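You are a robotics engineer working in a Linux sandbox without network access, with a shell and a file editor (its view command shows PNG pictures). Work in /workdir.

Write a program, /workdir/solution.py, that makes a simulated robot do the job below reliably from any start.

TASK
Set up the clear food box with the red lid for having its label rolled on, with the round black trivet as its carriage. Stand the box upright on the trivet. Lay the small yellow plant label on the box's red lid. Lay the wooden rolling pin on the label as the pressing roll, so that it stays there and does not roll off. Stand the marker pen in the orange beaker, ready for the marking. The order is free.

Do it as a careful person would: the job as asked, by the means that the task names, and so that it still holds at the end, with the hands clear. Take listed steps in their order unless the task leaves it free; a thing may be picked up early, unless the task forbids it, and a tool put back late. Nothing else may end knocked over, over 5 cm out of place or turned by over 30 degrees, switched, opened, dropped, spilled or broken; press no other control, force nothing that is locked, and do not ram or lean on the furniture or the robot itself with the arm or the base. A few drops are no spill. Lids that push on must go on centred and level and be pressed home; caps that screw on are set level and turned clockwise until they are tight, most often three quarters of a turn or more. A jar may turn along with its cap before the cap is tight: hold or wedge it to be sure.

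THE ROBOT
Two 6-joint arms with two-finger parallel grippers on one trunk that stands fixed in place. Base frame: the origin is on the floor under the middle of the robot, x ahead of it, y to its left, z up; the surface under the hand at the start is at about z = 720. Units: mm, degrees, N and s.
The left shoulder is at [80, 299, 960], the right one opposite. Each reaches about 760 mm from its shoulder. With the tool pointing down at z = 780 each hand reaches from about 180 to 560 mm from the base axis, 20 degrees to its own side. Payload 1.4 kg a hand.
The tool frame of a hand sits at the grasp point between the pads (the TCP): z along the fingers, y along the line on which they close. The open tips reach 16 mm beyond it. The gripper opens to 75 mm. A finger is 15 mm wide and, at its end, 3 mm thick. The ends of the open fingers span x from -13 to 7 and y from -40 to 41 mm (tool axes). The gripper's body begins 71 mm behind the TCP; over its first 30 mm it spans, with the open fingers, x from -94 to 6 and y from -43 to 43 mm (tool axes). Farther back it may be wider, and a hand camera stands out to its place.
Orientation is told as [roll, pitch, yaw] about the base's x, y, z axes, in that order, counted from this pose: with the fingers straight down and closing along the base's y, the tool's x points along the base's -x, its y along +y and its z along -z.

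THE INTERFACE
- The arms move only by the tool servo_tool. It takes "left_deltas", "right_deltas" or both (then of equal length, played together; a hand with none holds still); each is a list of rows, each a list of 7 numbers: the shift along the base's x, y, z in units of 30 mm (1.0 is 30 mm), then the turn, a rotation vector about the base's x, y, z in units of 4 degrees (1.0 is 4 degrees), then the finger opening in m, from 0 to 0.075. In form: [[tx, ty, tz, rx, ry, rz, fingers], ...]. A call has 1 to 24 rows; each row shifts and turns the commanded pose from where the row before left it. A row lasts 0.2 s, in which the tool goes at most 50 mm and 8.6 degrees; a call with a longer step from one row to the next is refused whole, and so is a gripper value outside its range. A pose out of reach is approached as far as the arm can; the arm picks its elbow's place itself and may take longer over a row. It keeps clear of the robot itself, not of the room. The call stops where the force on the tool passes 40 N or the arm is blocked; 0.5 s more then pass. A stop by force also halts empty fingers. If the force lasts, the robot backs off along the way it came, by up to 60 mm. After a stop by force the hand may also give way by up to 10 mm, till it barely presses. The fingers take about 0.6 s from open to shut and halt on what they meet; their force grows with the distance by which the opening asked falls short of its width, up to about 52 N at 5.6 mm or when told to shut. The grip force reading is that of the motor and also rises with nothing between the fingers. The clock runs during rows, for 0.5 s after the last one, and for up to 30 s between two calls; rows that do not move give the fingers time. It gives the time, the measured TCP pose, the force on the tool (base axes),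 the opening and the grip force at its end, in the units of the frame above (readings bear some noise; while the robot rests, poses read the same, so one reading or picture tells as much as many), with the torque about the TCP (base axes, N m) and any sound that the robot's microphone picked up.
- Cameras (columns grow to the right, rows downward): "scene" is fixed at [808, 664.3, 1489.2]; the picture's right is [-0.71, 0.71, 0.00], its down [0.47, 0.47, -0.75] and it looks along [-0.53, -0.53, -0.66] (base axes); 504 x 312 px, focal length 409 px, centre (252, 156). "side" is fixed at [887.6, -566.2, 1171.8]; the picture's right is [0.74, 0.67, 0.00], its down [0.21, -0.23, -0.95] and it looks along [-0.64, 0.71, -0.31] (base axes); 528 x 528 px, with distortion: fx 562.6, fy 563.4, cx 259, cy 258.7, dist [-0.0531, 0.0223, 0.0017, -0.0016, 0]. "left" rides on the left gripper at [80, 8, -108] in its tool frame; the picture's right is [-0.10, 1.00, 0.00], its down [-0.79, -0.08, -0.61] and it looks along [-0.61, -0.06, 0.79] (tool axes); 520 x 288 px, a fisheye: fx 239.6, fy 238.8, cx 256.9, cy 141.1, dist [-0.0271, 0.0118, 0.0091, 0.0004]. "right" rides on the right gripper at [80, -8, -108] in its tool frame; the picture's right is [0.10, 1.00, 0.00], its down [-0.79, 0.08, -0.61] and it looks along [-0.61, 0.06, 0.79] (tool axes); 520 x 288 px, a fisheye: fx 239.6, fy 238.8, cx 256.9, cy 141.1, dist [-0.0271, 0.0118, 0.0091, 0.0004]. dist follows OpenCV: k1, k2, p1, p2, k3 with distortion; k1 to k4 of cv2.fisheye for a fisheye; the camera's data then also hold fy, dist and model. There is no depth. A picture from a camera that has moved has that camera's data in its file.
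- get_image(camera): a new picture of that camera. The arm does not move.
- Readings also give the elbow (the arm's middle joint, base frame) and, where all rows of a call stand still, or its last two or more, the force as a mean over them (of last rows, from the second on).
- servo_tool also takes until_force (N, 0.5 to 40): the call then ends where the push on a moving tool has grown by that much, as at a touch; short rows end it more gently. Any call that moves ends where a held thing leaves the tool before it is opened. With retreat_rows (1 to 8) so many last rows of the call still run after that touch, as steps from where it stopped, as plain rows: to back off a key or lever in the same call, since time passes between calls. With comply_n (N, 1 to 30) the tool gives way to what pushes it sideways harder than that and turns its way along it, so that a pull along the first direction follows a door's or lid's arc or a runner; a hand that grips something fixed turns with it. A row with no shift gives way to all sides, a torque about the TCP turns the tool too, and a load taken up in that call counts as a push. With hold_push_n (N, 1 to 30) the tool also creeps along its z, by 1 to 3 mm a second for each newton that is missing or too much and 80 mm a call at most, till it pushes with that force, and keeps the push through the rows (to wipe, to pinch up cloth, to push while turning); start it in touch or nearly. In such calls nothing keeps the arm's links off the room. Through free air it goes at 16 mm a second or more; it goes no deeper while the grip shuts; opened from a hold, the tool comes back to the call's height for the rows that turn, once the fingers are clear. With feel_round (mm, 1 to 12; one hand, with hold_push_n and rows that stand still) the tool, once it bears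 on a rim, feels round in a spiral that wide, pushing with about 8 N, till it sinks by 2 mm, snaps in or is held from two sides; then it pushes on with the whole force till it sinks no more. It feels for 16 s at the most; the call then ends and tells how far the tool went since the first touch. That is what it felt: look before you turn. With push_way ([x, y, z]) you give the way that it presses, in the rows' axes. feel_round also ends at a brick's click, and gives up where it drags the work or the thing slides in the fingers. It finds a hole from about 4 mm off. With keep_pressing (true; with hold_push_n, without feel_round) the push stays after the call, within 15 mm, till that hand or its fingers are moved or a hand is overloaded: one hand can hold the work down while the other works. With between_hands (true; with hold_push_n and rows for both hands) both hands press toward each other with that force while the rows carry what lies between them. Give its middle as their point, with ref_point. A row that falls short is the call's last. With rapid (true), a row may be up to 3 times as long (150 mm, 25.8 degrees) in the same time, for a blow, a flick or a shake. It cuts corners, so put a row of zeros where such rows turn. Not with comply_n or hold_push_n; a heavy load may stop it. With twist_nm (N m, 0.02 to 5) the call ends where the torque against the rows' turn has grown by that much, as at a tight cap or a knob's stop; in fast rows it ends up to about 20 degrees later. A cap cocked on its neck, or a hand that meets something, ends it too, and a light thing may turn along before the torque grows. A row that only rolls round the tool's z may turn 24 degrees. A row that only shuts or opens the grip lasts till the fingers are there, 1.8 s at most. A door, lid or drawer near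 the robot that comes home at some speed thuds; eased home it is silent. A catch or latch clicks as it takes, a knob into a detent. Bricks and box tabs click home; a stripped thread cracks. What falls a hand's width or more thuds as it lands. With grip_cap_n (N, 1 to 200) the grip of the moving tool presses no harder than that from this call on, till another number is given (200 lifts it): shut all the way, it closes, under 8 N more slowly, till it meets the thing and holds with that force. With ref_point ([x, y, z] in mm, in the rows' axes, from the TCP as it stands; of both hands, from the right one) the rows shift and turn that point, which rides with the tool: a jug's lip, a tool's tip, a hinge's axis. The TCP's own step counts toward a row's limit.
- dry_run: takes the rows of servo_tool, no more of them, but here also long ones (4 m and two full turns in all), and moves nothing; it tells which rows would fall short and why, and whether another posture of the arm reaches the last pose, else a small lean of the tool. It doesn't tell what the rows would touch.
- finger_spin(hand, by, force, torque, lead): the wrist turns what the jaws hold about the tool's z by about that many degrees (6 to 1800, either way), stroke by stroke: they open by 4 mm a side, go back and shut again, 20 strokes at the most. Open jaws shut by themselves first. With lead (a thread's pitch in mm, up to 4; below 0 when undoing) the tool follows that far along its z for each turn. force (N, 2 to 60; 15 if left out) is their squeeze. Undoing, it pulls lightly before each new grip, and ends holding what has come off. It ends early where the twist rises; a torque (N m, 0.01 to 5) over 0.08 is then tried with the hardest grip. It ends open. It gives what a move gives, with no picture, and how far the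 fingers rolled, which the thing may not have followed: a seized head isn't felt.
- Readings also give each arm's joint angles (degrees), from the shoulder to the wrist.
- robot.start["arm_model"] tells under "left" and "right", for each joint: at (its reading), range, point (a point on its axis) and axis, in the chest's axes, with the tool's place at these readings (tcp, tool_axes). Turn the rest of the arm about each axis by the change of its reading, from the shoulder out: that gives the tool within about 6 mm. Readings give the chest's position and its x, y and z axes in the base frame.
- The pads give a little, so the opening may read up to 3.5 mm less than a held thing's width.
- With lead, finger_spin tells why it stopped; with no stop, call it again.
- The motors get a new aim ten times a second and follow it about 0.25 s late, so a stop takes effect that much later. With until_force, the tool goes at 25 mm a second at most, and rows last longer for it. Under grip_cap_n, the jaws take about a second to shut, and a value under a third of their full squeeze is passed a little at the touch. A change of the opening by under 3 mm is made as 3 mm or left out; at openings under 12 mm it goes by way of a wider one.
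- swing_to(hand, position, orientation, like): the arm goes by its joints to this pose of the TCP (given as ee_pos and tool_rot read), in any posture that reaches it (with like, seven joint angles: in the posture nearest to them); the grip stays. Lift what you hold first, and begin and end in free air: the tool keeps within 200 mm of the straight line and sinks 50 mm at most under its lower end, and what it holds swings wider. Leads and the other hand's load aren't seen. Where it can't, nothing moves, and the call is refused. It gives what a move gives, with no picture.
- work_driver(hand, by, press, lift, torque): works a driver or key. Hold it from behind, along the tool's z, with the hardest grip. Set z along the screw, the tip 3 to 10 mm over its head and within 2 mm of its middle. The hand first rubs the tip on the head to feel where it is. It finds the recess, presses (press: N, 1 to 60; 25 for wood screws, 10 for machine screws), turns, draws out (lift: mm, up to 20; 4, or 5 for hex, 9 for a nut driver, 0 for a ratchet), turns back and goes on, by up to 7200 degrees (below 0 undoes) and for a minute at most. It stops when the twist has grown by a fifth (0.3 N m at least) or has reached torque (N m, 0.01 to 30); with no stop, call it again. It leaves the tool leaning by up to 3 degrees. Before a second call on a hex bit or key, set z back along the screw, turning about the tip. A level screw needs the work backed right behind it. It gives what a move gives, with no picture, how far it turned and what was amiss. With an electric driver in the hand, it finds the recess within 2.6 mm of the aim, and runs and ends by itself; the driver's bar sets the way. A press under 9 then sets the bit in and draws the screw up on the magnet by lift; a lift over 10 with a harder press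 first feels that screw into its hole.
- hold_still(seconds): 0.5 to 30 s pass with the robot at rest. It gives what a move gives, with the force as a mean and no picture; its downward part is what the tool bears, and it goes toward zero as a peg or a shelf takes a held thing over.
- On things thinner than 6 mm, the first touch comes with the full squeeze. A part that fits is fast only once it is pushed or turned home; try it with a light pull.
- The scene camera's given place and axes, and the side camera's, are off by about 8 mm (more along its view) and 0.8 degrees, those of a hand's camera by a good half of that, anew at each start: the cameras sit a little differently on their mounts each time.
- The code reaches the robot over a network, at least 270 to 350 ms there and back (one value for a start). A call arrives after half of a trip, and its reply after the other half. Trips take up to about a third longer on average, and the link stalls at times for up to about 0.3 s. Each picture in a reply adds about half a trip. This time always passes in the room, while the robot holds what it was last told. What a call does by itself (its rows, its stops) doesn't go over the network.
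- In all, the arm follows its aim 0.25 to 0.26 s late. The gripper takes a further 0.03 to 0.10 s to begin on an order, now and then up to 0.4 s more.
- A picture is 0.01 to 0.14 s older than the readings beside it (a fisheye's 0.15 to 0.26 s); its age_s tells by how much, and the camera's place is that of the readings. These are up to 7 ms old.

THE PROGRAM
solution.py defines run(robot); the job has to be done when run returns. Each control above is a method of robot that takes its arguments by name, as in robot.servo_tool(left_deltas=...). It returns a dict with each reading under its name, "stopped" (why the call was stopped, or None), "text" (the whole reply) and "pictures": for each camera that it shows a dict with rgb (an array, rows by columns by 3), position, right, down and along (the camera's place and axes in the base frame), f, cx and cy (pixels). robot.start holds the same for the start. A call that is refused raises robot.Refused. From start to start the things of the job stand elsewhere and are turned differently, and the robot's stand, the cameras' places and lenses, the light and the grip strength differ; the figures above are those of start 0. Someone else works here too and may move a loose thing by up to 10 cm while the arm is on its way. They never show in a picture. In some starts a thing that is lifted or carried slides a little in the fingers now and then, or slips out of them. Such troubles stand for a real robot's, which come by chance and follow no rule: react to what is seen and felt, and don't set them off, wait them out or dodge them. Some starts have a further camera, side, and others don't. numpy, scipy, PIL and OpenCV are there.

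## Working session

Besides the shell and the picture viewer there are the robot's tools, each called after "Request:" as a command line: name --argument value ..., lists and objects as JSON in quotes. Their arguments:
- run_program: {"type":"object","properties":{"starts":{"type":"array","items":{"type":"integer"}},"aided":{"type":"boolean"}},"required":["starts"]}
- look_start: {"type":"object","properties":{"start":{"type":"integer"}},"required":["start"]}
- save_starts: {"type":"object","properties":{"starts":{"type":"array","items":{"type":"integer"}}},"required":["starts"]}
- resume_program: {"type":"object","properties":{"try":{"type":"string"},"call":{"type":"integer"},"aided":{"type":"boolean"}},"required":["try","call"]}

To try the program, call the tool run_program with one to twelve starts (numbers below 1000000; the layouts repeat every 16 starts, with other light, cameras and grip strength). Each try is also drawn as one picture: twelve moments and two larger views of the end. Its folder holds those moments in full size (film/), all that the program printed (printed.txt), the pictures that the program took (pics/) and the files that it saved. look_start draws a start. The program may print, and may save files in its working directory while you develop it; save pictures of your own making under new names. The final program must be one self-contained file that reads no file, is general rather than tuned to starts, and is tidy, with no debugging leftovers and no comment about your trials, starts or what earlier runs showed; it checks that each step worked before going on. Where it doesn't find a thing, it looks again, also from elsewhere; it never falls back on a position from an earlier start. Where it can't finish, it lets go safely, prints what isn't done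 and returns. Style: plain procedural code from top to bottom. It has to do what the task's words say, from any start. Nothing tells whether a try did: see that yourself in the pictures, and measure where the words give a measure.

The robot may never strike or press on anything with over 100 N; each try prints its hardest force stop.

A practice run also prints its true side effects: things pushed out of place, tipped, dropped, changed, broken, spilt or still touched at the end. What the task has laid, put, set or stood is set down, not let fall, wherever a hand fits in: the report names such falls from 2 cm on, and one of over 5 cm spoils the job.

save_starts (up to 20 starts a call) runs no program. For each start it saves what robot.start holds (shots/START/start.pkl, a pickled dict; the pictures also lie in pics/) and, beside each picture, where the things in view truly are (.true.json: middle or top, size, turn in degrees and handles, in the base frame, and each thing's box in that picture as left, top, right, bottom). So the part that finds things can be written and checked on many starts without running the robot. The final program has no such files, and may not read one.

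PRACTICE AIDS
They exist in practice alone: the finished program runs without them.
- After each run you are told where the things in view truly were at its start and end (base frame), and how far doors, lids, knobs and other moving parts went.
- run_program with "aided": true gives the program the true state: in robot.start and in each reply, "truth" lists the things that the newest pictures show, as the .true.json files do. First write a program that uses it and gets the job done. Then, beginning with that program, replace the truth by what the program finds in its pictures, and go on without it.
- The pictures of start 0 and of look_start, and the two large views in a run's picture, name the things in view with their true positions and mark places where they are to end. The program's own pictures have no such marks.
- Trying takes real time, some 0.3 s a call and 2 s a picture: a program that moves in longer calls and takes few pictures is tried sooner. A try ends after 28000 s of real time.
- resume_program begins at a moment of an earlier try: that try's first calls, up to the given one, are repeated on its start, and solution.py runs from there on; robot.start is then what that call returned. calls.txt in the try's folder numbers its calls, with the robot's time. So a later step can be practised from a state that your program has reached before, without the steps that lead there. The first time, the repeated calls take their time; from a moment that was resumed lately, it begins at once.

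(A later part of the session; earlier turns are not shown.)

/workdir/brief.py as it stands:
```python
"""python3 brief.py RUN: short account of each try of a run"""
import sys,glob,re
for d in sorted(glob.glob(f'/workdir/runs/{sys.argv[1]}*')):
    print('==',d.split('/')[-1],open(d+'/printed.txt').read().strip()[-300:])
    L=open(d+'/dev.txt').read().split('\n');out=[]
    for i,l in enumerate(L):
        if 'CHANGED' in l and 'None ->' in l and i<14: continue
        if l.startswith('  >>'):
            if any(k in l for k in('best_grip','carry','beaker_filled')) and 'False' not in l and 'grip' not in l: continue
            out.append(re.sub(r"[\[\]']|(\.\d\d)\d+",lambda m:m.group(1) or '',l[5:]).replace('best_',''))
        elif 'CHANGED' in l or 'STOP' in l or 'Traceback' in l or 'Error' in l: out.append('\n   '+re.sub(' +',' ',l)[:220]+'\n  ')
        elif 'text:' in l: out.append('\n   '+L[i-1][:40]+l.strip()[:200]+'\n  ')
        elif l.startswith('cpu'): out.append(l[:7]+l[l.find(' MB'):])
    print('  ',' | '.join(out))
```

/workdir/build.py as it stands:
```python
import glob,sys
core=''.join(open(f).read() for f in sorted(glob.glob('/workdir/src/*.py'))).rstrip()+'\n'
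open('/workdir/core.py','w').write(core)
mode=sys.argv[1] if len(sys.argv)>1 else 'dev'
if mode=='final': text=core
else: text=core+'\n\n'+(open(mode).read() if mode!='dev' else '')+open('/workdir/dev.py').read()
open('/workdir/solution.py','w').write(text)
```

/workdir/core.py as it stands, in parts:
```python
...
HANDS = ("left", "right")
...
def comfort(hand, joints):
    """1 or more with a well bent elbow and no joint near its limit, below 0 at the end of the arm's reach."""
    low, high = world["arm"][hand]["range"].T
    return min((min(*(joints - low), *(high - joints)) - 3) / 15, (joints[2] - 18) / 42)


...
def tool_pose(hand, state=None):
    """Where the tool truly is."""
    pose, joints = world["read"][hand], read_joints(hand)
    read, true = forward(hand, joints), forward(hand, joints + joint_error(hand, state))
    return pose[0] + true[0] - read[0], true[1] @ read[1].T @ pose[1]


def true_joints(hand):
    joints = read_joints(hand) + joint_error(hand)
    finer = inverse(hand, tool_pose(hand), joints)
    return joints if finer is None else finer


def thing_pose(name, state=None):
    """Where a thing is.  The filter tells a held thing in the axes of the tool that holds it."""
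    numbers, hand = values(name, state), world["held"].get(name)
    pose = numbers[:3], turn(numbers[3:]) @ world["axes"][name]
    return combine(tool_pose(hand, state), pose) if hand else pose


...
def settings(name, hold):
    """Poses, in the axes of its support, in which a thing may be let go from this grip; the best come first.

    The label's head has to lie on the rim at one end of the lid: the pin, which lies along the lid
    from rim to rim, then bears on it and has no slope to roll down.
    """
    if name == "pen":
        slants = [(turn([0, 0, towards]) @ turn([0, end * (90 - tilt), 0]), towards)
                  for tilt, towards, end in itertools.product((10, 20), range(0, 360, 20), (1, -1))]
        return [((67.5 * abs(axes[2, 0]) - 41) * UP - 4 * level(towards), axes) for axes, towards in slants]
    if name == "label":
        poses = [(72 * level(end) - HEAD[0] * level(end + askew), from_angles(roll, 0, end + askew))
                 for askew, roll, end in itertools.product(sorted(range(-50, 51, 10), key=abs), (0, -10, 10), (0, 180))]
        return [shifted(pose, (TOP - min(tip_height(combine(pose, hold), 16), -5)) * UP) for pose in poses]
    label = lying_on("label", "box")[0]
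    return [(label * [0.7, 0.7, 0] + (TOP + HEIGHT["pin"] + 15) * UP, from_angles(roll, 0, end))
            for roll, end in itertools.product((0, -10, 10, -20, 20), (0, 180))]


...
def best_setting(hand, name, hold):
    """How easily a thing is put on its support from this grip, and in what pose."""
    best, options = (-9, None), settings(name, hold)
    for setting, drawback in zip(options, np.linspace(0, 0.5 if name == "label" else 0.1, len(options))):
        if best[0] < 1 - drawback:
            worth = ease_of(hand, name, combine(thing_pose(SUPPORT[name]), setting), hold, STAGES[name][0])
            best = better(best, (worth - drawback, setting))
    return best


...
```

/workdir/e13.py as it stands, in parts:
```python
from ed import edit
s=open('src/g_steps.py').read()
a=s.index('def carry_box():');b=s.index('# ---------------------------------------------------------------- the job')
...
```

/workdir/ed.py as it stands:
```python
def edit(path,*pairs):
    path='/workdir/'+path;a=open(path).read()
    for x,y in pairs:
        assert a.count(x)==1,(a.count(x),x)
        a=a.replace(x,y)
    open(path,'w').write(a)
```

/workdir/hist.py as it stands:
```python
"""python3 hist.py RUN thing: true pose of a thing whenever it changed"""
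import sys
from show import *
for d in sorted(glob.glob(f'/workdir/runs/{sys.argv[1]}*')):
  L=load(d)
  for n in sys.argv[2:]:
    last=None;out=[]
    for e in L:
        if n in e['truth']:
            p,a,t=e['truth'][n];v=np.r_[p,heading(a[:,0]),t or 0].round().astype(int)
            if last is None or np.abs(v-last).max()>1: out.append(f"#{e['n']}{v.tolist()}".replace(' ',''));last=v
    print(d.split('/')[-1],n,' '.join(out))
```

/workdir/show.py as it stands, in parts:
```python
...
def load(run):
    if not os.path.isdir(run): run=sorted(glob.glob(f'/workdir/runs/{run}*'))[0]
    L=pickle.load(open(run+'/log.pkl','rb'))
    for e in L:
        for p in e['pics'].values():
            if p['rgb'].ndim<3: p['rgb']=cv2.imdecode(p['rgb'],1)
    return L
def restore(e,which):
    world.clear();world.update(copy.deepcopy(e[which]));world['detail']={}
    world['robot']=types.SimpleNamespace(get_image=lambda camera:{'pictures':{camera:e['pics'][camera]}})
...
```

Request:
resume_program --try "037_start74" --call 158 --aided true

```text
start 74: the program ran to its end; ended at 449 s after 152 calls; force stops 0; side effects: none; picture: runs/038_start74/film.png
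truly, at the start (base frame, mm): food box middle [540.0, -169.0, 750.0], turned -90.0 degrees; trivet middle [541.0, 28.0, 729.0], turned -89.0 degrees; plant label middle [650.0, 171.0, 813.0], turned -90.0 degrees; lid middle [540.0, -169.0, 779.0], turned -90.0 degrees; rolling pin middle [381.0, -15.0, 748.0], turned -93.0 degrees; marker pen middle [495.0, 215.0, 729.0], turned -70.0 degrees; orange beaker middle [628.0, 312.0, 778.0], turned 64.0 degrees; tumbler middle [650.0, 171.0, 766.0], turned -90.0 degrees
truly, at the end (base frame, mm): food box middle [615.0, -1.0, 768.0], turned -89.0 degrees; trivet middle [619.0, 7.0, 729.0], turned -88.0 degrees; plant label middle [595.0, -47.0, 807.0], turned -146.0 degrees; lid middle [615.0, -1.0, 797.0], turned -89.0 degrees; rolling pin middle [614.0, -32.0, 835.0], turned -88.0 degrees; marker pen middle [638.0, 304.0, 789.0], turned -25.0 degrees; orange beaker middle [629.0, 311.0, 778.0], turned 64.0 degrees; tumbler middle [650.0, 171.0, 766.0], turned -90.0 degrees
truly, parts that move: kitchen scale tare button slides from 0 (shut) to 2 (open) mm: -0 at the start, -0 to -0 on the way, -0 at the end
[np.True_, np.True_, np.True_]
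```

```bash
cd /workdir && cut -c1-200 runs/038_start74/dev.txt | head -60; python3 hist.py 038 label pin | cut -c1-500
```

```text
#1 t=243 resume<_run_code {'seconds': 0.5} 0 l [333.8 331.  990.2] F[2.6 0.  0.7] gap 0.0 g0 | r [ 336.5 -337.2  991.8] F[ 2.3 -0.1  0.8] gap 0.0 g42  
#7 look 2s box:0.95[8,2,0] trivet:0.90[9,2,-1] beaker:0.83[9,4,0] label:0.95[9,3,0] pin:0.82[7,4,0]
  >> best_grip ['label'] 1s left
  >> lean left 50.0
  >> best_grip ['label'] 1s left
#8 t=255 travel<take<g<carry  21 l [571.1 168.8 877.1] F[-3.   1.5  0.9] gap 32.1 g0  
#14 look 1s box:0.90[7,2,0] trivet:0.87[8,2,-1] beaker:0.80[9,4,0] label:0.95[9,3,0] pin:0.72[7,4,0]
#15 t=262 glide<take<g<carry  10 l [615.  171.4 840. ] F[-5.5  0.9  0.9] gap 32.1 g0  
#21 look 1s box:0.86[7,2,0] trivet:0.86[8,2,-1] beaker:0.79[9,4,0] label:0.89[9,3,0] pin:0.72[7,4,0]
#22 t=269 glide<take<g<carry  7 l [638.4 172.1 825.7] F[-5.2  0.9  2.1] gap 32.1 g0  
#28 look 2s box:0.87[7,3,0] trivet:0.85[8,2,-1] beaker:0.81[9,4,0] label:0.77[8,3,0] pin:0.77[7,4,0]
#29 t=276 glide<take<g<carry  5 l [644.9 173.2 818.9] F[-5.4  1.7  1.5] gap 32.1 g0  
#30 t=278 glide<settle<take<g  2 l [642.5 170.4 816.8] F[ 2.5 -1.   0.3] gap 32.1 g0  
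#31 t=279 glide<settle<take<g  3 l [644.4 172.5 819.6] F[-2.5  0.5 -1.1] gap 32.1 g0  
#32 t=283 grip<take<g<carry {'grip_cap_n': 8} 6 l [644.7 172.6 820.1] F[-1.2  0.  -0.7] gap 9.9 g25  
#33 t=286 exert<take<g<carry  8 l [644.7 172.7 820.2] F[-1.4  0.   0.2] gap 9.9 g25  
#34 t=288 glide<take<g<carry  7 l [644.9 172.7 856.1] F[-0.9  0.5 -2.9] gap 9.9 g25  
#40 look 2s box:0.89[7,3,0] trivet:0.85[8,2,-1] beaker:0.79[9,4,0] label*:0.71[7,3,0] pin:0.74[7,3,0]
  >> take ['left', 'label'] 7s True
  >> best_setting ['left', 'label'] 0s 0.6846153846153846
#41 t=299 travel<put<g<carry  22 l [598.  -33.7 871.4] F[-11.7   6.1  -0.8] gap 9.9 g24  
#47 look 1s box:0.84[7,2,0] trivet:0.82[8,2,-1] beaker:0.87[9,4,0] label*:0.66[7,2,1] pin:0.67[7,3,0]
#48 t=306 glide<put<g<carry  7 l [591.4 -37.3 849.8] F[-0.2  0.6  1.9] gap 9.9 g24  
#54 look 2s box:0.86[7,2,0] trivet:0.82[8,2,-1] beaker:0.82[9,4,0] label*:0.69[8,2,1] pin:0.68[7,3,0]
#55 t=313 glide<put<g<carry  5 l [592.  -37.2 828.7] F[-0.5  0.1  1. ] gap 9.9 g25  
#61 look 1s box:0.81[7,2,0] trivet:0.85[8,2,-1] beaker:0.84[9,4,0] label*:0.65[8,3,1] pin:0.72[7,3,0]
#62 t=320 glide<put<g<carry  5 l [592.  -38.3 818.5] F[-0.4  0.2  2.5] gap 9.9 g24  
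#63 t=321 glide<settle<put<g  2 l [592.7 -36.7 818.8] F[-6.   3.9  1.6] gap 9.9 g25  
#64 t=322 glide<settle<put<g  2 l [591.8 -39.1 819.3] F[-6.2  3.4  1.1] gap 9.9 g24  
#65 t=323 glide<settle<put<g  2 l [593.2 -37.3 819.7] F[ 0.4  0.5 -0.9] gap 9.9 g24  
  >> put ['left', 'label', 'box'] 5s True
  >> release label rel [-16. -44.  15.] tilt 10 box [616.  -1. 797.]
#67 t=326 grip<draw_back<draw_back<carry  6 l [593.1 -37.5 819.8] F[ 1.2 -0.6 -0.3] gap 16.0 g0  
#68 t=330 glide<draw_back<draw_back<carry  13 l [562.   -0.9 850.8] F[ 5.1 -2.8 -1.2] gap 16.0 g0  
  >> carry ['label'] 12s None
#69 t=336 travel<park<look_round  24 l [372.9 318.4 983.2] F[ 4.  -0.9  2. ] gap 16.0 g0  
#70 t=338 travel<park<look_round  7 l [332.9 334.9 990.5] F[ 2.4 -1.5  1.3] gap 16.0 g0  
#76 look 2s box:0.89[7,2,0] trivet:0.91[8,2,-1] beaker:0.82[9,4,0] label:0.87[9,2,-1] pin:0.82[7,3,0]
#80 look 2s box:0.88[7,2,0] trivet:0.91[8,2,-1] beaker:0.81[9,4,0] label:0.87[9,2,-1] pin:0.83[7,3,0]
  >> best_grip ['pin'] 0s right
  >> lean right 25.0
  >> best_grip ['pin'] 0s right
#81 t=352 travel<take<g<carry  21 r [348.8 -40.5 831.5] F[ 1.2 -0.6  2.2] gap 74.5 g0  
#87 look 1s box:0.85[7,2,0] trivet:0.88[8,2,-1] beaker:0.85[9,4,0] label:0.89[9,2,-1] pin:0.81[7,4,0]
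#88 t=360 glide<take<g<carry  10 r [368.2 -23.7 785. ] F[-2.6 -2.8  0.8] gap 74.5 g0  
#94 look 2s box:0.88[7,2,0] trivet:0.81[8,2,-1] beaker:0.85[9,4,0] label:0.95[9,2,-1] pin:0.74[7,4,0]
#95 t=367 glide<take<g<carry  7 r [378.4 -15.7 759.8] F[-3.1 -2.2  2.8] gap 74.5 g0  
#101 look 1s box:0.88[7,2,0] trivet:0.81[8,2,-1] beaker:0.85[9,4,0] label:0.86[9,2,-1] pin:0.71[7,4,0]
#102 t=374 glide<take<g<carry  4 r [384.6 -13.9 754.9] F[-3.4 -1.9  3. ] gap 74.5 g0  
#103 t=376 glide<settle<take<g  4 r [382.7 -14.5 753.9] F[-1.7 -2.9  1.2] gap 74.5 g0  
#104 t=378 grip<take<g<carry {'grip_cap_n': 60} 6 r [382. -14. 753.] F[-2.3 -2.7  1.4] gap 55.4 g54  
#105 t=380 exert<take<g<carry  8 r [382.6 -14.  754.1] F[-1.5 -0.6 -3.6] gap 55.4 g54  
#106 t=383 glide<take<g<carry  7 r [381.9 -15.4 791.3] F[ 0.3 -0.5 -7.8] gap 55.4 g54  
#112 look 2s box:0.89[6,2,0] trivet:0.86[8,3,-1] beaker:0.85[10,4,0] label:0.95[9,2,-1] pin*:0.62[6,2,2]
  >> take ['right', 'pin'] 6s True
  >> best_setting ['right', 'pin'] 0s 0.9333333333333333
#113 t=393 travel<put<g<carry  23 r [605.5 -28.1 868.7] F[-1.6  0.4 -4.6] gap 55.4 g54  
#119 look 2s box:0.68[7,2,0] trivet:0.91[9,2,-1] beaker:0.82[10,4,0] label:0.56[9,2,-1] pin*:0.58[7,1,2]
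#120 t=401 glide<put<g<carry  5 r [603.6 -32.3 850.5] F[-0.9  0.4 -4.3] gap 55.4 g54  
#126 look 2s box:0.80[7,2,0] trivet:0.91[8,2,-1] beaker:0.84[10,4,0] label:0.48[9,2,-1] pin*:0.60[7,2,0]
038_start74 label #7[650,171,813,0,0] #40[651,171,849,0,0] #47[606,-40,864,-58,10] #54[599,-43,842,-59,10] #61[599,-44,821,-59,10] #76[597,-45,807,-58,0] #152[595,-47,807,-56,0]
038_start74 pin #7[381,-15,748,-93,0] #112[381,-16,785,-93,1] #119[605,-27,863,-88,19] #126[603,-32,844,-88,19] #152[614,-32,835,-88,18]
```

View /workdir/runs/038_start74/film.png

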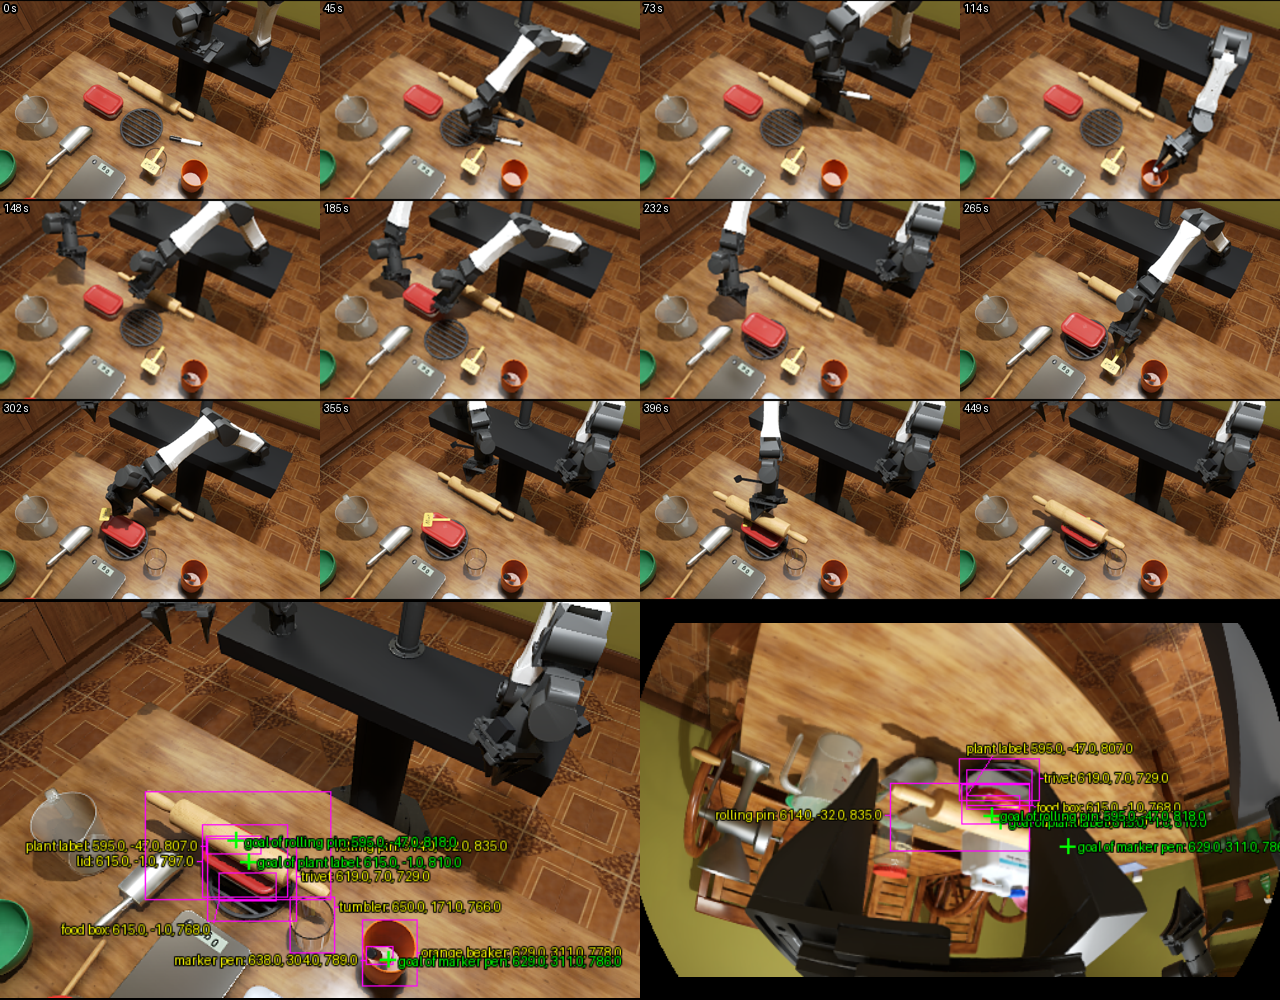

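```bash
cd /workdir && python3 build.py dev; python3 hist.py 037_start74 box; python3 - <<'E'
from show import *
L=load('037_start74')
for e in L:
    if 130<e['n']<150:
        restore(e,'after');print(e['n'],{h:(true_joints(h).round(),round(comfort(h,true_joints(h)),2),tool_pose(h)[0]) for h in HANDS},thing_pose('box')[0])
E
python3 t_mc3.py 1 5
```

```text
037_start74 box #8[540,-169,779,-90,0] #125[539,-169,790,-91,2] #132[541,-169,818,-92,1] #139[616,-6,824,-96,9] #146[614,0,804,-91,1] #158[616,-1,797,-89,0]
132 {'left': (array([35., 58., 61., 23., 90., 43.]), np.float64(1.04), array([541.3, -72.4, 821. ])), 'right': (array([-4., 39., 97., 14., 67., 10.]), np.float64(1.88), array([ 537.8, -260. ,  817.2]))} [ 547.2 -167.2  817.5]
139 {'left': (array([15., 56., 62., 23., 77., 26.]), np.float64(1.06), array([622.6,  93.1, 838.2])), 'right': (array([15., 57., 64., 23., 78., 27.]), np.float64(1.1), array([608.4, -93. , 811.7]))} [623.5  -3.3 823.2]
146 {'left': (array([15., 59., 64., 22., 77., 26.]), np.float64(1.09), array([614.6,  97.9, 805.5])), 'right': (array([16., 59., 64., 22., 78., 27.]), np.float64(1.09), array([612.4, -90.3, 803.8]))} [625.   -0.8 816.3]
0 unmoved box 1.00 r0 a0 | label l 1.00 1.00 0 lean 30 | pin l 1.00 0.92 180 lean 0
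0 [526.  74.] box 0.66 r0 a30 | label l 1.00 0.97 0 lean 30 | pin r 0.94 0.92 180 lean 18 1s
1 unmoved box 1.00 r0 a15 | label l 1.00 0.81 10 lean 40 | pin r 1.00 0.92 180 lean 0
1 [589. -12.] box* 0.49 r20 a15 | label l 1.00 0.72 30 lean 50 | pin r 1.00 0.91 0 lean 0 4s
1 [580. -75.] box 1.00 r0 a15 | label l 1.00 0.62 20 lean 50 | pin r 1.00 0.91 0 lean 0 3s
2 unmoved box 1.00 r0 a0 | label l 1.00 0.97 0 lean 40 | pin r 1.00 0.91 0 lean 0
2 [579. -13.] box 0.56 r10 a15 | label l 1.00 0.74 20 lean 40 | pin r 1.00 0.91 0 lean 10 2s
3 unmoved box 1.00 r0 a0 | label l 1.00 0.97 0 lean 30 | pin r 1.00 0.96 0 lean 0
4 unmoved box 1.00 r0 a0 | label l 1.00 0.97 0 lean 40 | pin r 1.00 0.91 0 lean 0
4 [584.  -2.] box 0.63 r20 a15 | label l 1.00 0.72 30 lean 50 | pin r 1.00 0.92 180 lean 0 2s
5 unmoved box 1.00 r0 a0 | label l 1.00 0.88 10 lean 40 | pin r 1.00 0.96 0 lean 0
5 [571. -51.] box 0.48 r10 a30 | label l 1.00 0.75 0 lean 50 | pin r 1.00 0.91 0 lean 0 2s
5 [576. -95.] box 1.00 r0 a15 | label r 0.88 0.65 140 lean 60 | pin r 1.00 0.92 180 lean 0 3s
5 [ 578. -110.] box 1.00 r0 a15 | label r 0.88 0.65 140 lean 60 | pin r 1.00 0.92 180 lean 0 2s
6 unmoved box 1.00 r0 a0 | label l 1.00 1.00 0 lean 30 | pin l 1.00 0.91 0 lean 0
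7 unmoved box 1.00 r0 a0 | label l 1.00 0.72 30 lean 50 | pin r 1.00 0.96 0 lean 10
7 [627. -87.] box 0.47 r10 a15 | label l 1.00 0.45 40 lean 60 | pin r 1.00 0.91 0 lean 10 3s
7 [595. -48.] box 0.85 r0 a15 | label l 1.00 0.68 20 lean 50 | pin r 1.00 0.91 0 lean 10 2s
8 unmoved box 1.00 r0 a0 | label l 1.00 0.97 0 lean 30 | pin r 1.00 0.91 0 lean 10
9 unmoved box 1.00 r0 a0 | label l 1.00 1.00 0 lean 30 | pin l 1.00 0.92 180 lean 0
10 unmoved box 1.00 r0 a0 | label l 1.00 0.97 0 lean 40 | pin r 1.00 0.96 0 lean 25
10 [610.  -2.] box 0.66 r0 a0 | label l 1.00 0.72 20 lean 50 | pin r 1.00 0.91 0 lean 25 2s
10 [621.  39.] box 0.42 r20 a15 | label l 1.00 0.72 30 lean 50 | pin r 1.00 0.91 0 lean 25 2s
10 [593.  51.] box 0.52 r0 a15 | label l 1.00 0.83 10 lean 40 | pin r 1.00 0.91 0 lean 25 2s
10 [616. -11.] box 0.66 r0 a0 | label l 1.00 0.69 30 lean 50 | pin r 1.00 0.94 0 lean 25 2s
10 [630.  40.] box NONE 2s
11 unmoved box 1.00 r0 a0 | label l 1.00 0.83 10 lean 40 | pin r 1.00 0.96 0 lean 0
11 [ 556. -113.] box 0.60 r0 a30 | label r 0.89 0.78 160 lean 50 | pin r 1.00 0.92 180 lean 0 3s
11 [563. -80.] box 0.47 r0 a30 | label r 0.89 0.78 160 lean 50 | pin r 1.00 0.92 180 lean 0 2s
11 [ 559. -122.] box 0.63 r0 a15 | label r 0.89 0.78 160 lean 50 | pin r 1.00 0.92 180 lean 0 3s
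11 [ 562. -122.] box 0.51 r0 a15 | label r 0.89 0.78 160 lean 50 | pin r 1.00 0.92 180 lean 0 3s
12 unmoved box 1.00 r0 a0 | label l 1.00 1.00 0 lean 30 | pin l 1.00 0.91 0 lean 0
13 unmoved box 1.00 r0 a0 | label l 0.97 0.88 10 lean 40 | pin r 1.00 0.99 180 lean 25
13 [621.   3.] box 0.62 r20 a15 | label l 1.00 0.72 30 lean 50 | pin r 1.00 0.97 180 lean 25 2s
14 unmoved box 1.00 r0 a0 | label l 1.00 1.00 0 lean 30 | pin r 1.00 0.96 0 lean 10
14 [539.  42.] box 0.62 r0 a30 | label l 1.00 0.92 0 lean 30 | pin r 1.00 0.91 0 lean 10 1s
14 [530.  29.] box 0.63 r0 a15 | label l 1.00 0.95 0 lean 30 | pin r 1.00 0.91 0 lean 10 1s
15 unmoved box 1.00 r0 a0 | label l 1.00 0.88 10 lean 40 | pin r 1.00 1.00 0 lean 25
15 [617.   3.] box 0.50 r10 a15 | label l 1.00 0.72 30 lean 50 | pin r 1.00 0.96 0 lean 25 2s
15 [623.   4.] box 0.57 r20 a15 | label l 1.00 0.72 30 lean 50 | pin r 1.00 0.96 0 lean 25 2s
15 [609.  -4.] box 0.59 r10 a15 | label l 1.00 0.72 30 lean 50 | pin r 1.00 0.96 0 lean 25 2s
15 [599.  27.] box 0.55 r0 a15 | label l 1.00 0.72 30 lean 50 | pin r 1.00 0.91 0 lean 25 2s
n 80 <0 [0. 0. 0.] 0.0125 <0.3 [0. 0. 0.] 0.0125
```

```bash
cd /workdir && python3 - <<'E'
from ed import edit
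edit('src/g_steps.py',
('''sorted(range(-50, 51, 10), key=abs), (0, -10, 10), (0, 180))]''','''sorted(range(-40, 41, 10), key=abs), (0, -10, 10), (0, 180))]'''),
('''0.5 if name == "label" else 0.1''','''0.45 if name == "label" else 0.1'''))
E
python3 build.py dev; awk 'length>120' core.py
```

```text
(no output)
```

Request:
run_program --starts '[82,85,87,90,91,93,95,97]' --aided true

```text
start 82: the program ran to its end; ended at 506 s after 366 calls; force stops 0; side effects: none; picture: runs/039_start82/film.png
truly, at the start (base frame, mm): food box middle [490.0, -192.0, 750.0], turned -90.0 degrees; trivet middle [500.0, -12.0, 729.0], turned -90.0 degrees; plant label middle [600.0, 148.0, 813.0], turned -90.0 degrees; lid middle [490.0, -192.0, 779.0], turned -90.0 degrees; rolling pin middle [350.0, -2.0, 748.0], turned -90.0 degrees; marker pen middle [477.0, 216.0, 729.0], turned -138.0 degrees; orange beaker middle [514.0, 380.0, 778.0], turned -119.0 degrees; tumbler middle [600.0, 148.0, 766.0], turned -90.0 degrees
truly, at the end (base frame, mm): food box middle [504.0, -11.0, 768.0], turned -89.0 degrees; trivet middle [500.0, -12.0, 729.0], turned -90.0 degrees; plant label middle [507.0, -46.0, 806.0], turned -178.0 degrees; lid middle [504.0, -11.0, 797.0], turned -89.0 degrees; rolling pin middle [510.0, -36.0, 835.0], turned -89.0 degrees; marker pen middle [529.0, 381.0, 790.0], turned 17.0 degrees; orange beaker middle [514.0, 380.0, 778.0], turned -119.0 degrees; tumbler middle [600.0, 148.0, 766.0], turned -90.0 degrees; measuring jug middle [700.0, -353.0, 792.0], turned -110.0 degrees
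truly, parts that move: kitchen scale tare button slides from 0 (shut) to 2 (open) mm: -0 at the start, -0 to -0 on the way, -0 at the end
Done.

start 85: the program ran to its end; ended at 470 s after 320 calls; force stops 0; side effects: none; picture: runs/039_start85/film.png
truly, at the start (base frame, mm): food box middle [490.0, -260.0, 750.0], turned -90.0 degrees; trivet middle [500.0, -80.0, 729.0], turned -90.0 degrees; plant label middle [600.0, 80.0, 813.0], turned -90.0 degrees; lid middle [490.0, -260.0, 779.0], turned -90.0 degrees; rolling pin middle [350.0, -70.0, 748.0], turned -90.0 degrees; marker pen middle [453.0, 126.0, 729.0], turned -123.0 degrees; orange beaker middle [575.0, 210.0, 778.0], turned -23.0 degrees; tumbler middle [600.0, 80.0, 766.0], turned -90.0 degrees
truly, at the end (base frame, mm): food box middle [505.0, -79.0, 768.0], turned -89.0 degrees; trivet middle [500.0, -80.0, 729.0], turned -90.0 degrees; plant label middle [500.0, -115.0, 806.0], turned -169.0 degrees; lid middle [505.0, -80.0, 797.0], turned -89.0 degrees; rolling pin middle [499.0, -106.0, 834.0], turned -89.0 degrees; marker pen middle [591.0, 209.0, 790.0], turned 6.0 degrees; orange beaker middle [576.0, 210.0, 778.0], turned -23.0 degrees; measuring jug middle [700.0, -420.0, 792.0], turned -110.0 degrees; tumbler middle [600.0, 80.0, 766.0], turned -90.0 degrees
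truly, parts that move: kitchen scale tare button slides from 0 (shut) to 2 (open) mm: -0 at the start, -0 to -0 on the way, -0 at the end
Done.

start 87: the program ran to its end; ended at 570 s after 386 calls; force stops 0; side effects: none; picture: runs/039_start87/film.png
truly, at the start (base frame, mm): food box middle [530.0, -240.0, 750.0], turned -90.0 degrees; trivet middle [540.0, -60.0, 729.0], turned -90.0 degrees; plant label middle [640.0, 100.0, 813.0], turned -90.0 degrees; lid middle [530.0, -240.0, 779.0], turned -90.0 degrees; rolling pin middle [378.0, 22.0, 748.0], turned -97.0 degrees; marker pen middle [476.0, 182.0, 729.0], turned 71.0 degrees; orange beaker middle [635.0, 212.0, 778.0], turned 114.0 degrees
truly, at the end (base frame, mm): food box middle [537.0, -68.0, 768.0], turned -89.0 degrees; trivet middle [540.0, -60.0, 729.0], turned -90.0 degrees; plant label middle [527.0, -107.0, 806.0], turned -160.0 degrees; lid middle [537.0, -68.0, 797.0], turned -88.0 degrees; rolling pin middle [537.0, -90.0, 834.0], turned -90.0 degrees; marker pen middle [644.0, 197.0, 791.0], turned 131.0 degrees; orange beaker middle [635.0, 212.0, 778.0], turned 114.0 degrees; tumbler middle [640.0, 100.0, 766.0], turned -90.0 degrees
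truly, parts that move: kitchen scale tare button slides from 0 (shut) to 2 (open) mm: -0 at the start, -0 to -0 on the way, -0 at the end
Done.

start 90: the program ran to its end; ended at 454 s after 321 calls; force stops 0; side effects: none; picture: runs/039_start90/film.png
truly, at the start (base frame, mm): food box middle [540.0, -169.0, 750.0], turned -90.0 degrees; trivet middle [541.0, 28.0, 729.0], turned -89.0 degrees; plant label middle [650.0, 171.0, 813.0], turned -90.0 degrees; lid middle [540.0, -169.0, 779.0], turned -90.0 degrees; rolling pin middle [381.0, -15.0, 748.0], turned -93.0 degrees; marker pen middle [495.0, 215.0, 729.0], turned -70.0 degrees; orange beaker middle [628.0, 312.0, 778.0], turned 64.0 degrees
truly, at the end (base frame, mm): food box middle [544.0, 27.0, 768.0], turned -89.0 degrees; trivet middle [541.0, 28.0, 729.0], turned -89.0 degrees; plant label middle [543.0, -7.0, 806.0], turned -177.0 degrees; lid middle [544.0, 27.0, 797.0], turned -89.0 degrees; rolling pin middle [553.0, 4.0, 834.0], turned -88.0 degrees; marker pen middle [642.0, 313.0, 789.0], turned 14.0 degrees; orange beaker middle [629.0, 312.0, 778.0], turned 64.0 degrees; tumbler middle [650.0, 171.0, 766.0], turned -90.0 degrees
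truly, parts that move: kitchen scale tare button slides from 0 (shut) to 2 (open) mm: -0 at the start, -0 to -0 on the way, -0 at the end
Done.

start 91: the program ran to its end; ended at 556 s after 392 calls; force stops 0; side effects: none; picture: runs/039_start91/film.png
truly, at the start (base frame, mm): food box middle [473.0, -290.0, 750.0], turned -90.0 degrees; trivet middle [483.0, -110.0, 729.0], turned -90.0 degrees; plant label middle [583.0, 50.0, 813.0], turned -90.0 degrees; lid middle [473.0, -290.0, 779.0], turned -90.0 degrees; rolling pin middle [333.0, -100.0, 748.0], turned -90.0 degrees; marker pen middle [407.0, 88.0, 729.0], turned -111.0 degrees; orange beaker middle [438.0, 268.0, 778.0], turned -154.0 degrees
truly, at the end (base frame, mm): food box middle [486.0, -110.0, 768.0], turned -90.0 degrees; trivet middle [483.0, -110.0, 729.0], turned -90.0 degrees; plant label middle [481.0, -143.0, 806.0], turned -169.0 degrees; lid middle [486.0, -110.0, 797.0], turned -90.0 degrees; rolling pin middle [480.0, -138.0, 835.0], turned -90.0 degrees; marker pen middle [449.0, 257.0, 790.0], turned -39.0 degrees; orange beaker middle [439.0, 267.0, 778.0], turned -154.0 degrees; measuring jug middle [683.0, -450.0, 792.0], turned -110.0 degrees; tumbler middle [583.0, 50.0, 766.0], turned -90.0 degrees; hand scoop middle [698.0, -285.0, 741.0], turned -4.0 degrees
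truly, parts that move: kitchen scale tare button slides from 0 (shut) to 2 (open) mm: -0 at the start, -0 to -0 on the way, -0 at the end
Done.

start 93: the program ran to its end; ended at 574 s after 385 calls; force stops 0; side effects: none; picture: runs/039_start93/film.png
truly, at the start (base frame, mm): food box middle [540.0, -186.0, 750.0], turned -90.0 degrees; trivet middle [550.0, -6.0, 729.0], turned -90.0 degrees; plant label middle [650.0, 154.0, 813.0], turned -90.0 degrees; lid middle [540.0, -186.0, 779.0], turned -90.0 degrees; rolling pin middle [381.0, 75.0, 748.0], turned 92.0 degrees; marker pen middle [521.0, 251.0, 729.0], turned -149.0 degrees; orange beaker middle [673.0, 272.0, 778.0], turned 53.0 degrees
truly, at the end (base frame, mm): food box middle [556.0, -4.0, 768.0], turned -88.0 degrees; trivet middle [550.0, -6.0, 729.0], turned -90.0 degrees; plant label middle [544.0, -42.0, 806.0], turned -159.0 degrees; lid middle [556.0, -4.0, 797.0], turned -88.0 degrees; rolling pin middle [553.0, -36.0, 835.0], turned 91.0 degrees; marker pen middle [686.0, 270.0, 789.0], turned 3.0 degrees; orange beaker middle [673.0, 272.0, 778.0], turned 53.0 degrees; tumbler middle [650.0, 154.0, 766.0], turned -90.0 degrees
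truly, parts that move: kitchen scale tare button slides from 0 (shut) to 2 (open) mm: -0 at the start, -0 to -0 on the way, -0 at the end
Done.

start 95: the program ran to its end; ended at 417 s after 296 calls; force stops 0; side effects: none; picture: runs/039_start95/film.png
truly, at the start (base frame, mm): food box middle [540.0, -177.0, 750.0], turned -90.0 degrees; trivet middle [550.0, 3.0, 729.0], turned -90.0 degrees; plant label middle [650.0, 163.0, 813.0], turned -90.0 degrees; lid middle [540.0, -177.0, 779.0], turned -90.0 degrees; rolling pin middle [385.0, 48.0, 748.0], turned -94.0 degrees; marker pen middle [519.0, 210.0, 729.0], turned 64.0 degrees; orange beaker middle [676.0, 283.0, 778.0], turned 83.0 degrees
truly, at the end (base frame, mm): food box middle [554.0, 2.0, 768.0], turned -87.0 degrees; trivet middle [550.0, 3.0, 729.0], turned -90.0 degrees; plant label middle [544.0, -34.0, 806.0], turned -167.0 degrees; lid middle [554.0, 2.0, 797.0], turned -87.0 degrees; rolling pin middle [540.0, -31.0, 835.0], turned -87.0 degrees; marker pen middle [693.0, 284.0, 790.0], turned -176.0 degrees; orange beaker middle [677.0, 283.0, 778.0], turned 83.0 degrees; tumbler middle [650.0, 163.0, 766.0], turned -90.0 degrees
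truly, parts that move: kitchen scale tare button slides from 0 (shut) to 2 (open) mm: -0 at the start, -0 to -0 on the way, -0 at the end
Done.

start 97: the program ran to its end; ended at 478 s after 321 calls; force stops 0; side effects: none; picture: runs/039_start97/film.png
truly, at the start (base frame, mm): food box middle [490.0, -222.0, 750.0], turned -90.0 degrees; trivet middle [545.0, -37.0, 729.0], turned 1.0 degrees; plant label middle [600.0, 118.0, 813.0], turned -90.0 degrees; lid middle [490.0, -222.0, 779.0], turned -90.0 degrees; rolling pin middle [387.0, -118.0, 748.0], turned 88.0 degrees; marker pen middle [361.0, 196.0, 729.0], turned 59.0 degrees; orange beaker middle [527.0, 321.0, 778.0], turned -53.0 degrees; tumbler middle [600.0, 118.0, 766.0], turned -90.0 degrees
truly, at the end (base frame, mm): food box middle [551.0, -34.0, 768.0], turned -74.0 degrees; trivet middle [545.0, -37.0, 729.0], turned 1.0 degrees; plant label middle [545.0, -78.0, 807.0], turned -133.0 degrees; lid middle [551.0, -34.0, 797.0], turned -74.0 degrees; rolling pin middle [547.0, -70.0, 835.0], turned 106.0 degrees; marker pen middle [538.0, 334.0, 790.0], turned -130.0 degrees; orange beaker middle [527.0, 321.0, 778.0], turned -53.0 degrees; measuring jug middle [700.0, -382.0, 792.0], turned -110.0 degrees; tumbler middle [600.0, 118.0, 766.0], turned -90.0 degrees
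truly, parts that move: kitchen scale tare button slides from 0 (shut) to 2 (open) mm: -0 at the start, -0 to -0 on the way, -0 at the end
Done.
```

```bash
cd /workdir && python3 brief.py 039 | cut -c1-1300
```

```text
== 039_start82 Done.
   grip pen 1s left | take left, pen 6s True | setting left, pen 0s -1.11 | better_rest left 4s 472.8 215.4 729.1 | put left, pen 5s True | grip pen 0s left | take left, pen 6s True | setting left, pen 0s 0.88 | put left, pen, beaker 10s True | grip label 0s left | take left, label 6s True | setting left, label 0s 0.95 | put left, label, box 6s True | release label rel   2. -36.  23. tilt 10 box 505. -10. 797. | grip pin 0s right | take right, pin 8s True | setting right, pin 0s 0.93 | 
    check pin 1s CHANGED [495.8 -38.2 862.8] -> [499.5 -38.3 852.2] [-9,-1,2]
   | put right, pin, box 5s True | release pin rel   5. -26.  38. tilt 21 box 504. -11. 798. | cpu 92. MB 306
== 039_start85 Done.
   grip pen 1s left | 
    check pen 0s CHANGED [457.3 130.2 729.1] -> [501.2 114.6 728.9] [1,5,0]
   | take left, pen 4s False | grip pen 0s left | take left, pen 7s True | setting left, pen 0s 0.84 | put left, pen, beaker 8s True | grip label 1s left | take left, label 6s True | setting left, label 0s 0.85 | 
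    check label 0s CHANGED [ 498.4 -114.9 859.2] -> [ 499.3 -115.8 858. ] [-2,-2,-1]
   | put left, label, box 6s True | release label rel  -6. -35.  15. tilt 9 box 505. -79. 797. | grip pin 0s right | take right, pin 7s True | setting right, pin 0s 0.96 | 
   #307 t=448 glide<touch_down<put<g  3 r [text: ['heard: pop']
   | 
   #308 t=449 glide<touch_down<put<g  3 r [text: ['heard: snap']
   | put right, pin, box 6s True | release pin rel  -3. -26.  38. tilt 12 box 505. -80. 797. | cpu 83. MB 305
== 039_start87 Done.
   grip pen 1s left | 
    check pen 3s CHANGED [470.7 180.4 729.3] -> [486.5 98.6 728.9] [-6,0,0]
   | take left, pen 6s False | grip pen 0s left | take left, pen 17s True | setting left, pen 0s -0.93 | better_rest left 3s 482.8  98.5 729.1 | put left, pen 6s True | grip pen 1s left | take left, pen 7s True | setting left, pen 0s 0.88 | put left, pen, beaker 10s True | grip label 1s left | take left, label 8s True | setting left, label 0s 0.72 | put left, label, box 6s True | release label rel -11. -39.  17. tilt 9 box 537. -67. 797. | grip pin 0s right | take right, pin 9s True | setting right, pin 0s 0.97 | put right, pin, box 6s True | release pin rel -13. -22.  45. tilt 9 box 537. -67. 797. | cpu 147 MB 311
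== 039_start90 Done.
   grip pen 0s left | 
    check pen 3s CHANGED [499.2 219.4 729.3] -> [451.6 253.1 729.2] [5,3,0]
   | take left, pen 6s False | grip pen 1s left | take left, pen 6s True | setting left, pen 0s 0.87 | put left, pen, beaker 7s True | grip label 1s left | take left, label 6s True | setting left, label 0s 0.93 | put left, label, box 6s True | release label rel   1. -35.  18. tilt 9 box 545.  27. 797. | grip pin 0s right | take right, pin 7s True | setting right, pin 0s 0.97 | put right, pin, box 7s True | release pin rel   4. -24.  38. tilt 8 box 545.  27. 797. | cpu 104 MB 322
== 039_start91 Done.
   grip pen 0s right | take right, pen 6s True | setting right, pen 0s -2.29 | better_rest right 5s 436.2  57.8 729.  | put right, pen 5s True | grip pen 1s left | 
    check pen 3s CHANGED [434. 61.1 729.4] -> [430.1 126.5 729. ] [5,7,0]
   | take left, pen 7s False | grip pen 1s left | take left, pen 7s True | setting left, pen 0s 0.73 | 
    check pen 1s CHANGED [433.3 275.8 944.9] -> [436.3 267.7 944.4] [-1,13,1]
   | put left, pen, beaker 11s True | grip label 1s left | take left, label 6s True | setting left, label 0s 0.80 | put left, label, box 7s True | release label rel  -6. -33.  13. tilt 8 box  486. -110.  797. | grip pin 0s right | take right, pin 6s True | setting right, pin 0s 0.97 | put right, pin, box 6s True | release pin rel  -2. -28.  38. tilt 10 box  486. -111.  798. | cpu 134 MB 313
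== 039_start93 Done.
   grip pen 0s left | 
    check pen 6s CHANGED [535.7 253.1 729.2] -> [571.2 328.2 728.9] [17,-1,0]
   | take left, pen 10s False | grip pen 0s left | take left, pen 16s True | setting left, pen 0s -3.16 | better_rest left 3s 569.6 330.5 728.8 | put left, pen 6s True | grip pen 0s left | take left, pen 20s True | setting left, pen 0s 0.99 | put left, pen, beaker 8s True | grip label 1s left | take left, label 8s True | setting left, label 0s 0.75 | put left, label, box 5s True | release label rel -13. -38.  15. tilt 10 box 556.  -5. 797. | grip pin 0s right | take right, pin 9s True | setting right, pin 0s 1.0 | put right, pin, box 6s True | release pin rel -14. -32.  41. tilt 1 box 556.  -5. 797. | cpu 158 MB 332
== 039_start95 Done.
   grip pen 1s left | take left, pen 6s True | setting left, pen 0s 0.81 | put left, pen, beaker 6s True | grip label 1s left | take left, label 7s True | setting left, label 0s 0.80 | put left, label, box 5s True | release label rel  -4. -36.  15. tilt 9 box 554.   2. 797. | grip pin 0s right | take right, pin 6s True | setting right, pin 0s 0.97 | put right, pin, box 3s True | release pin rel -10. -34.  38. tilt 9 box 554.   2. 798. | cpu 71. MB 301
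== 039_start97 Done.
   grip pen 2s left | 
    check pen 3s CHANGED [369.6 195.8 729. ] -> [455.9 213.5 729.1] [8,1,0]
   | take left, pen 6s False | grip pen 1s left | take left, pen 6s True | setting left, pen 0s 0.88 | put left, pen, beaker 7s True | grip label 1s left | take left, label 6s True | setting left, label 0s 0.68 | put left, label, box 4s True | release label rel  -6. -44.  13. tilt 1 box 551. -34. 797. | grip pin 0s right | take right, pin 24s True | setting right, pin 0s 0.93 | put right, pin, box 7s True | release pin rel  -5. -36.  38. tilt 19 box 551. -34. 797. | cpu 123 MB 303
```

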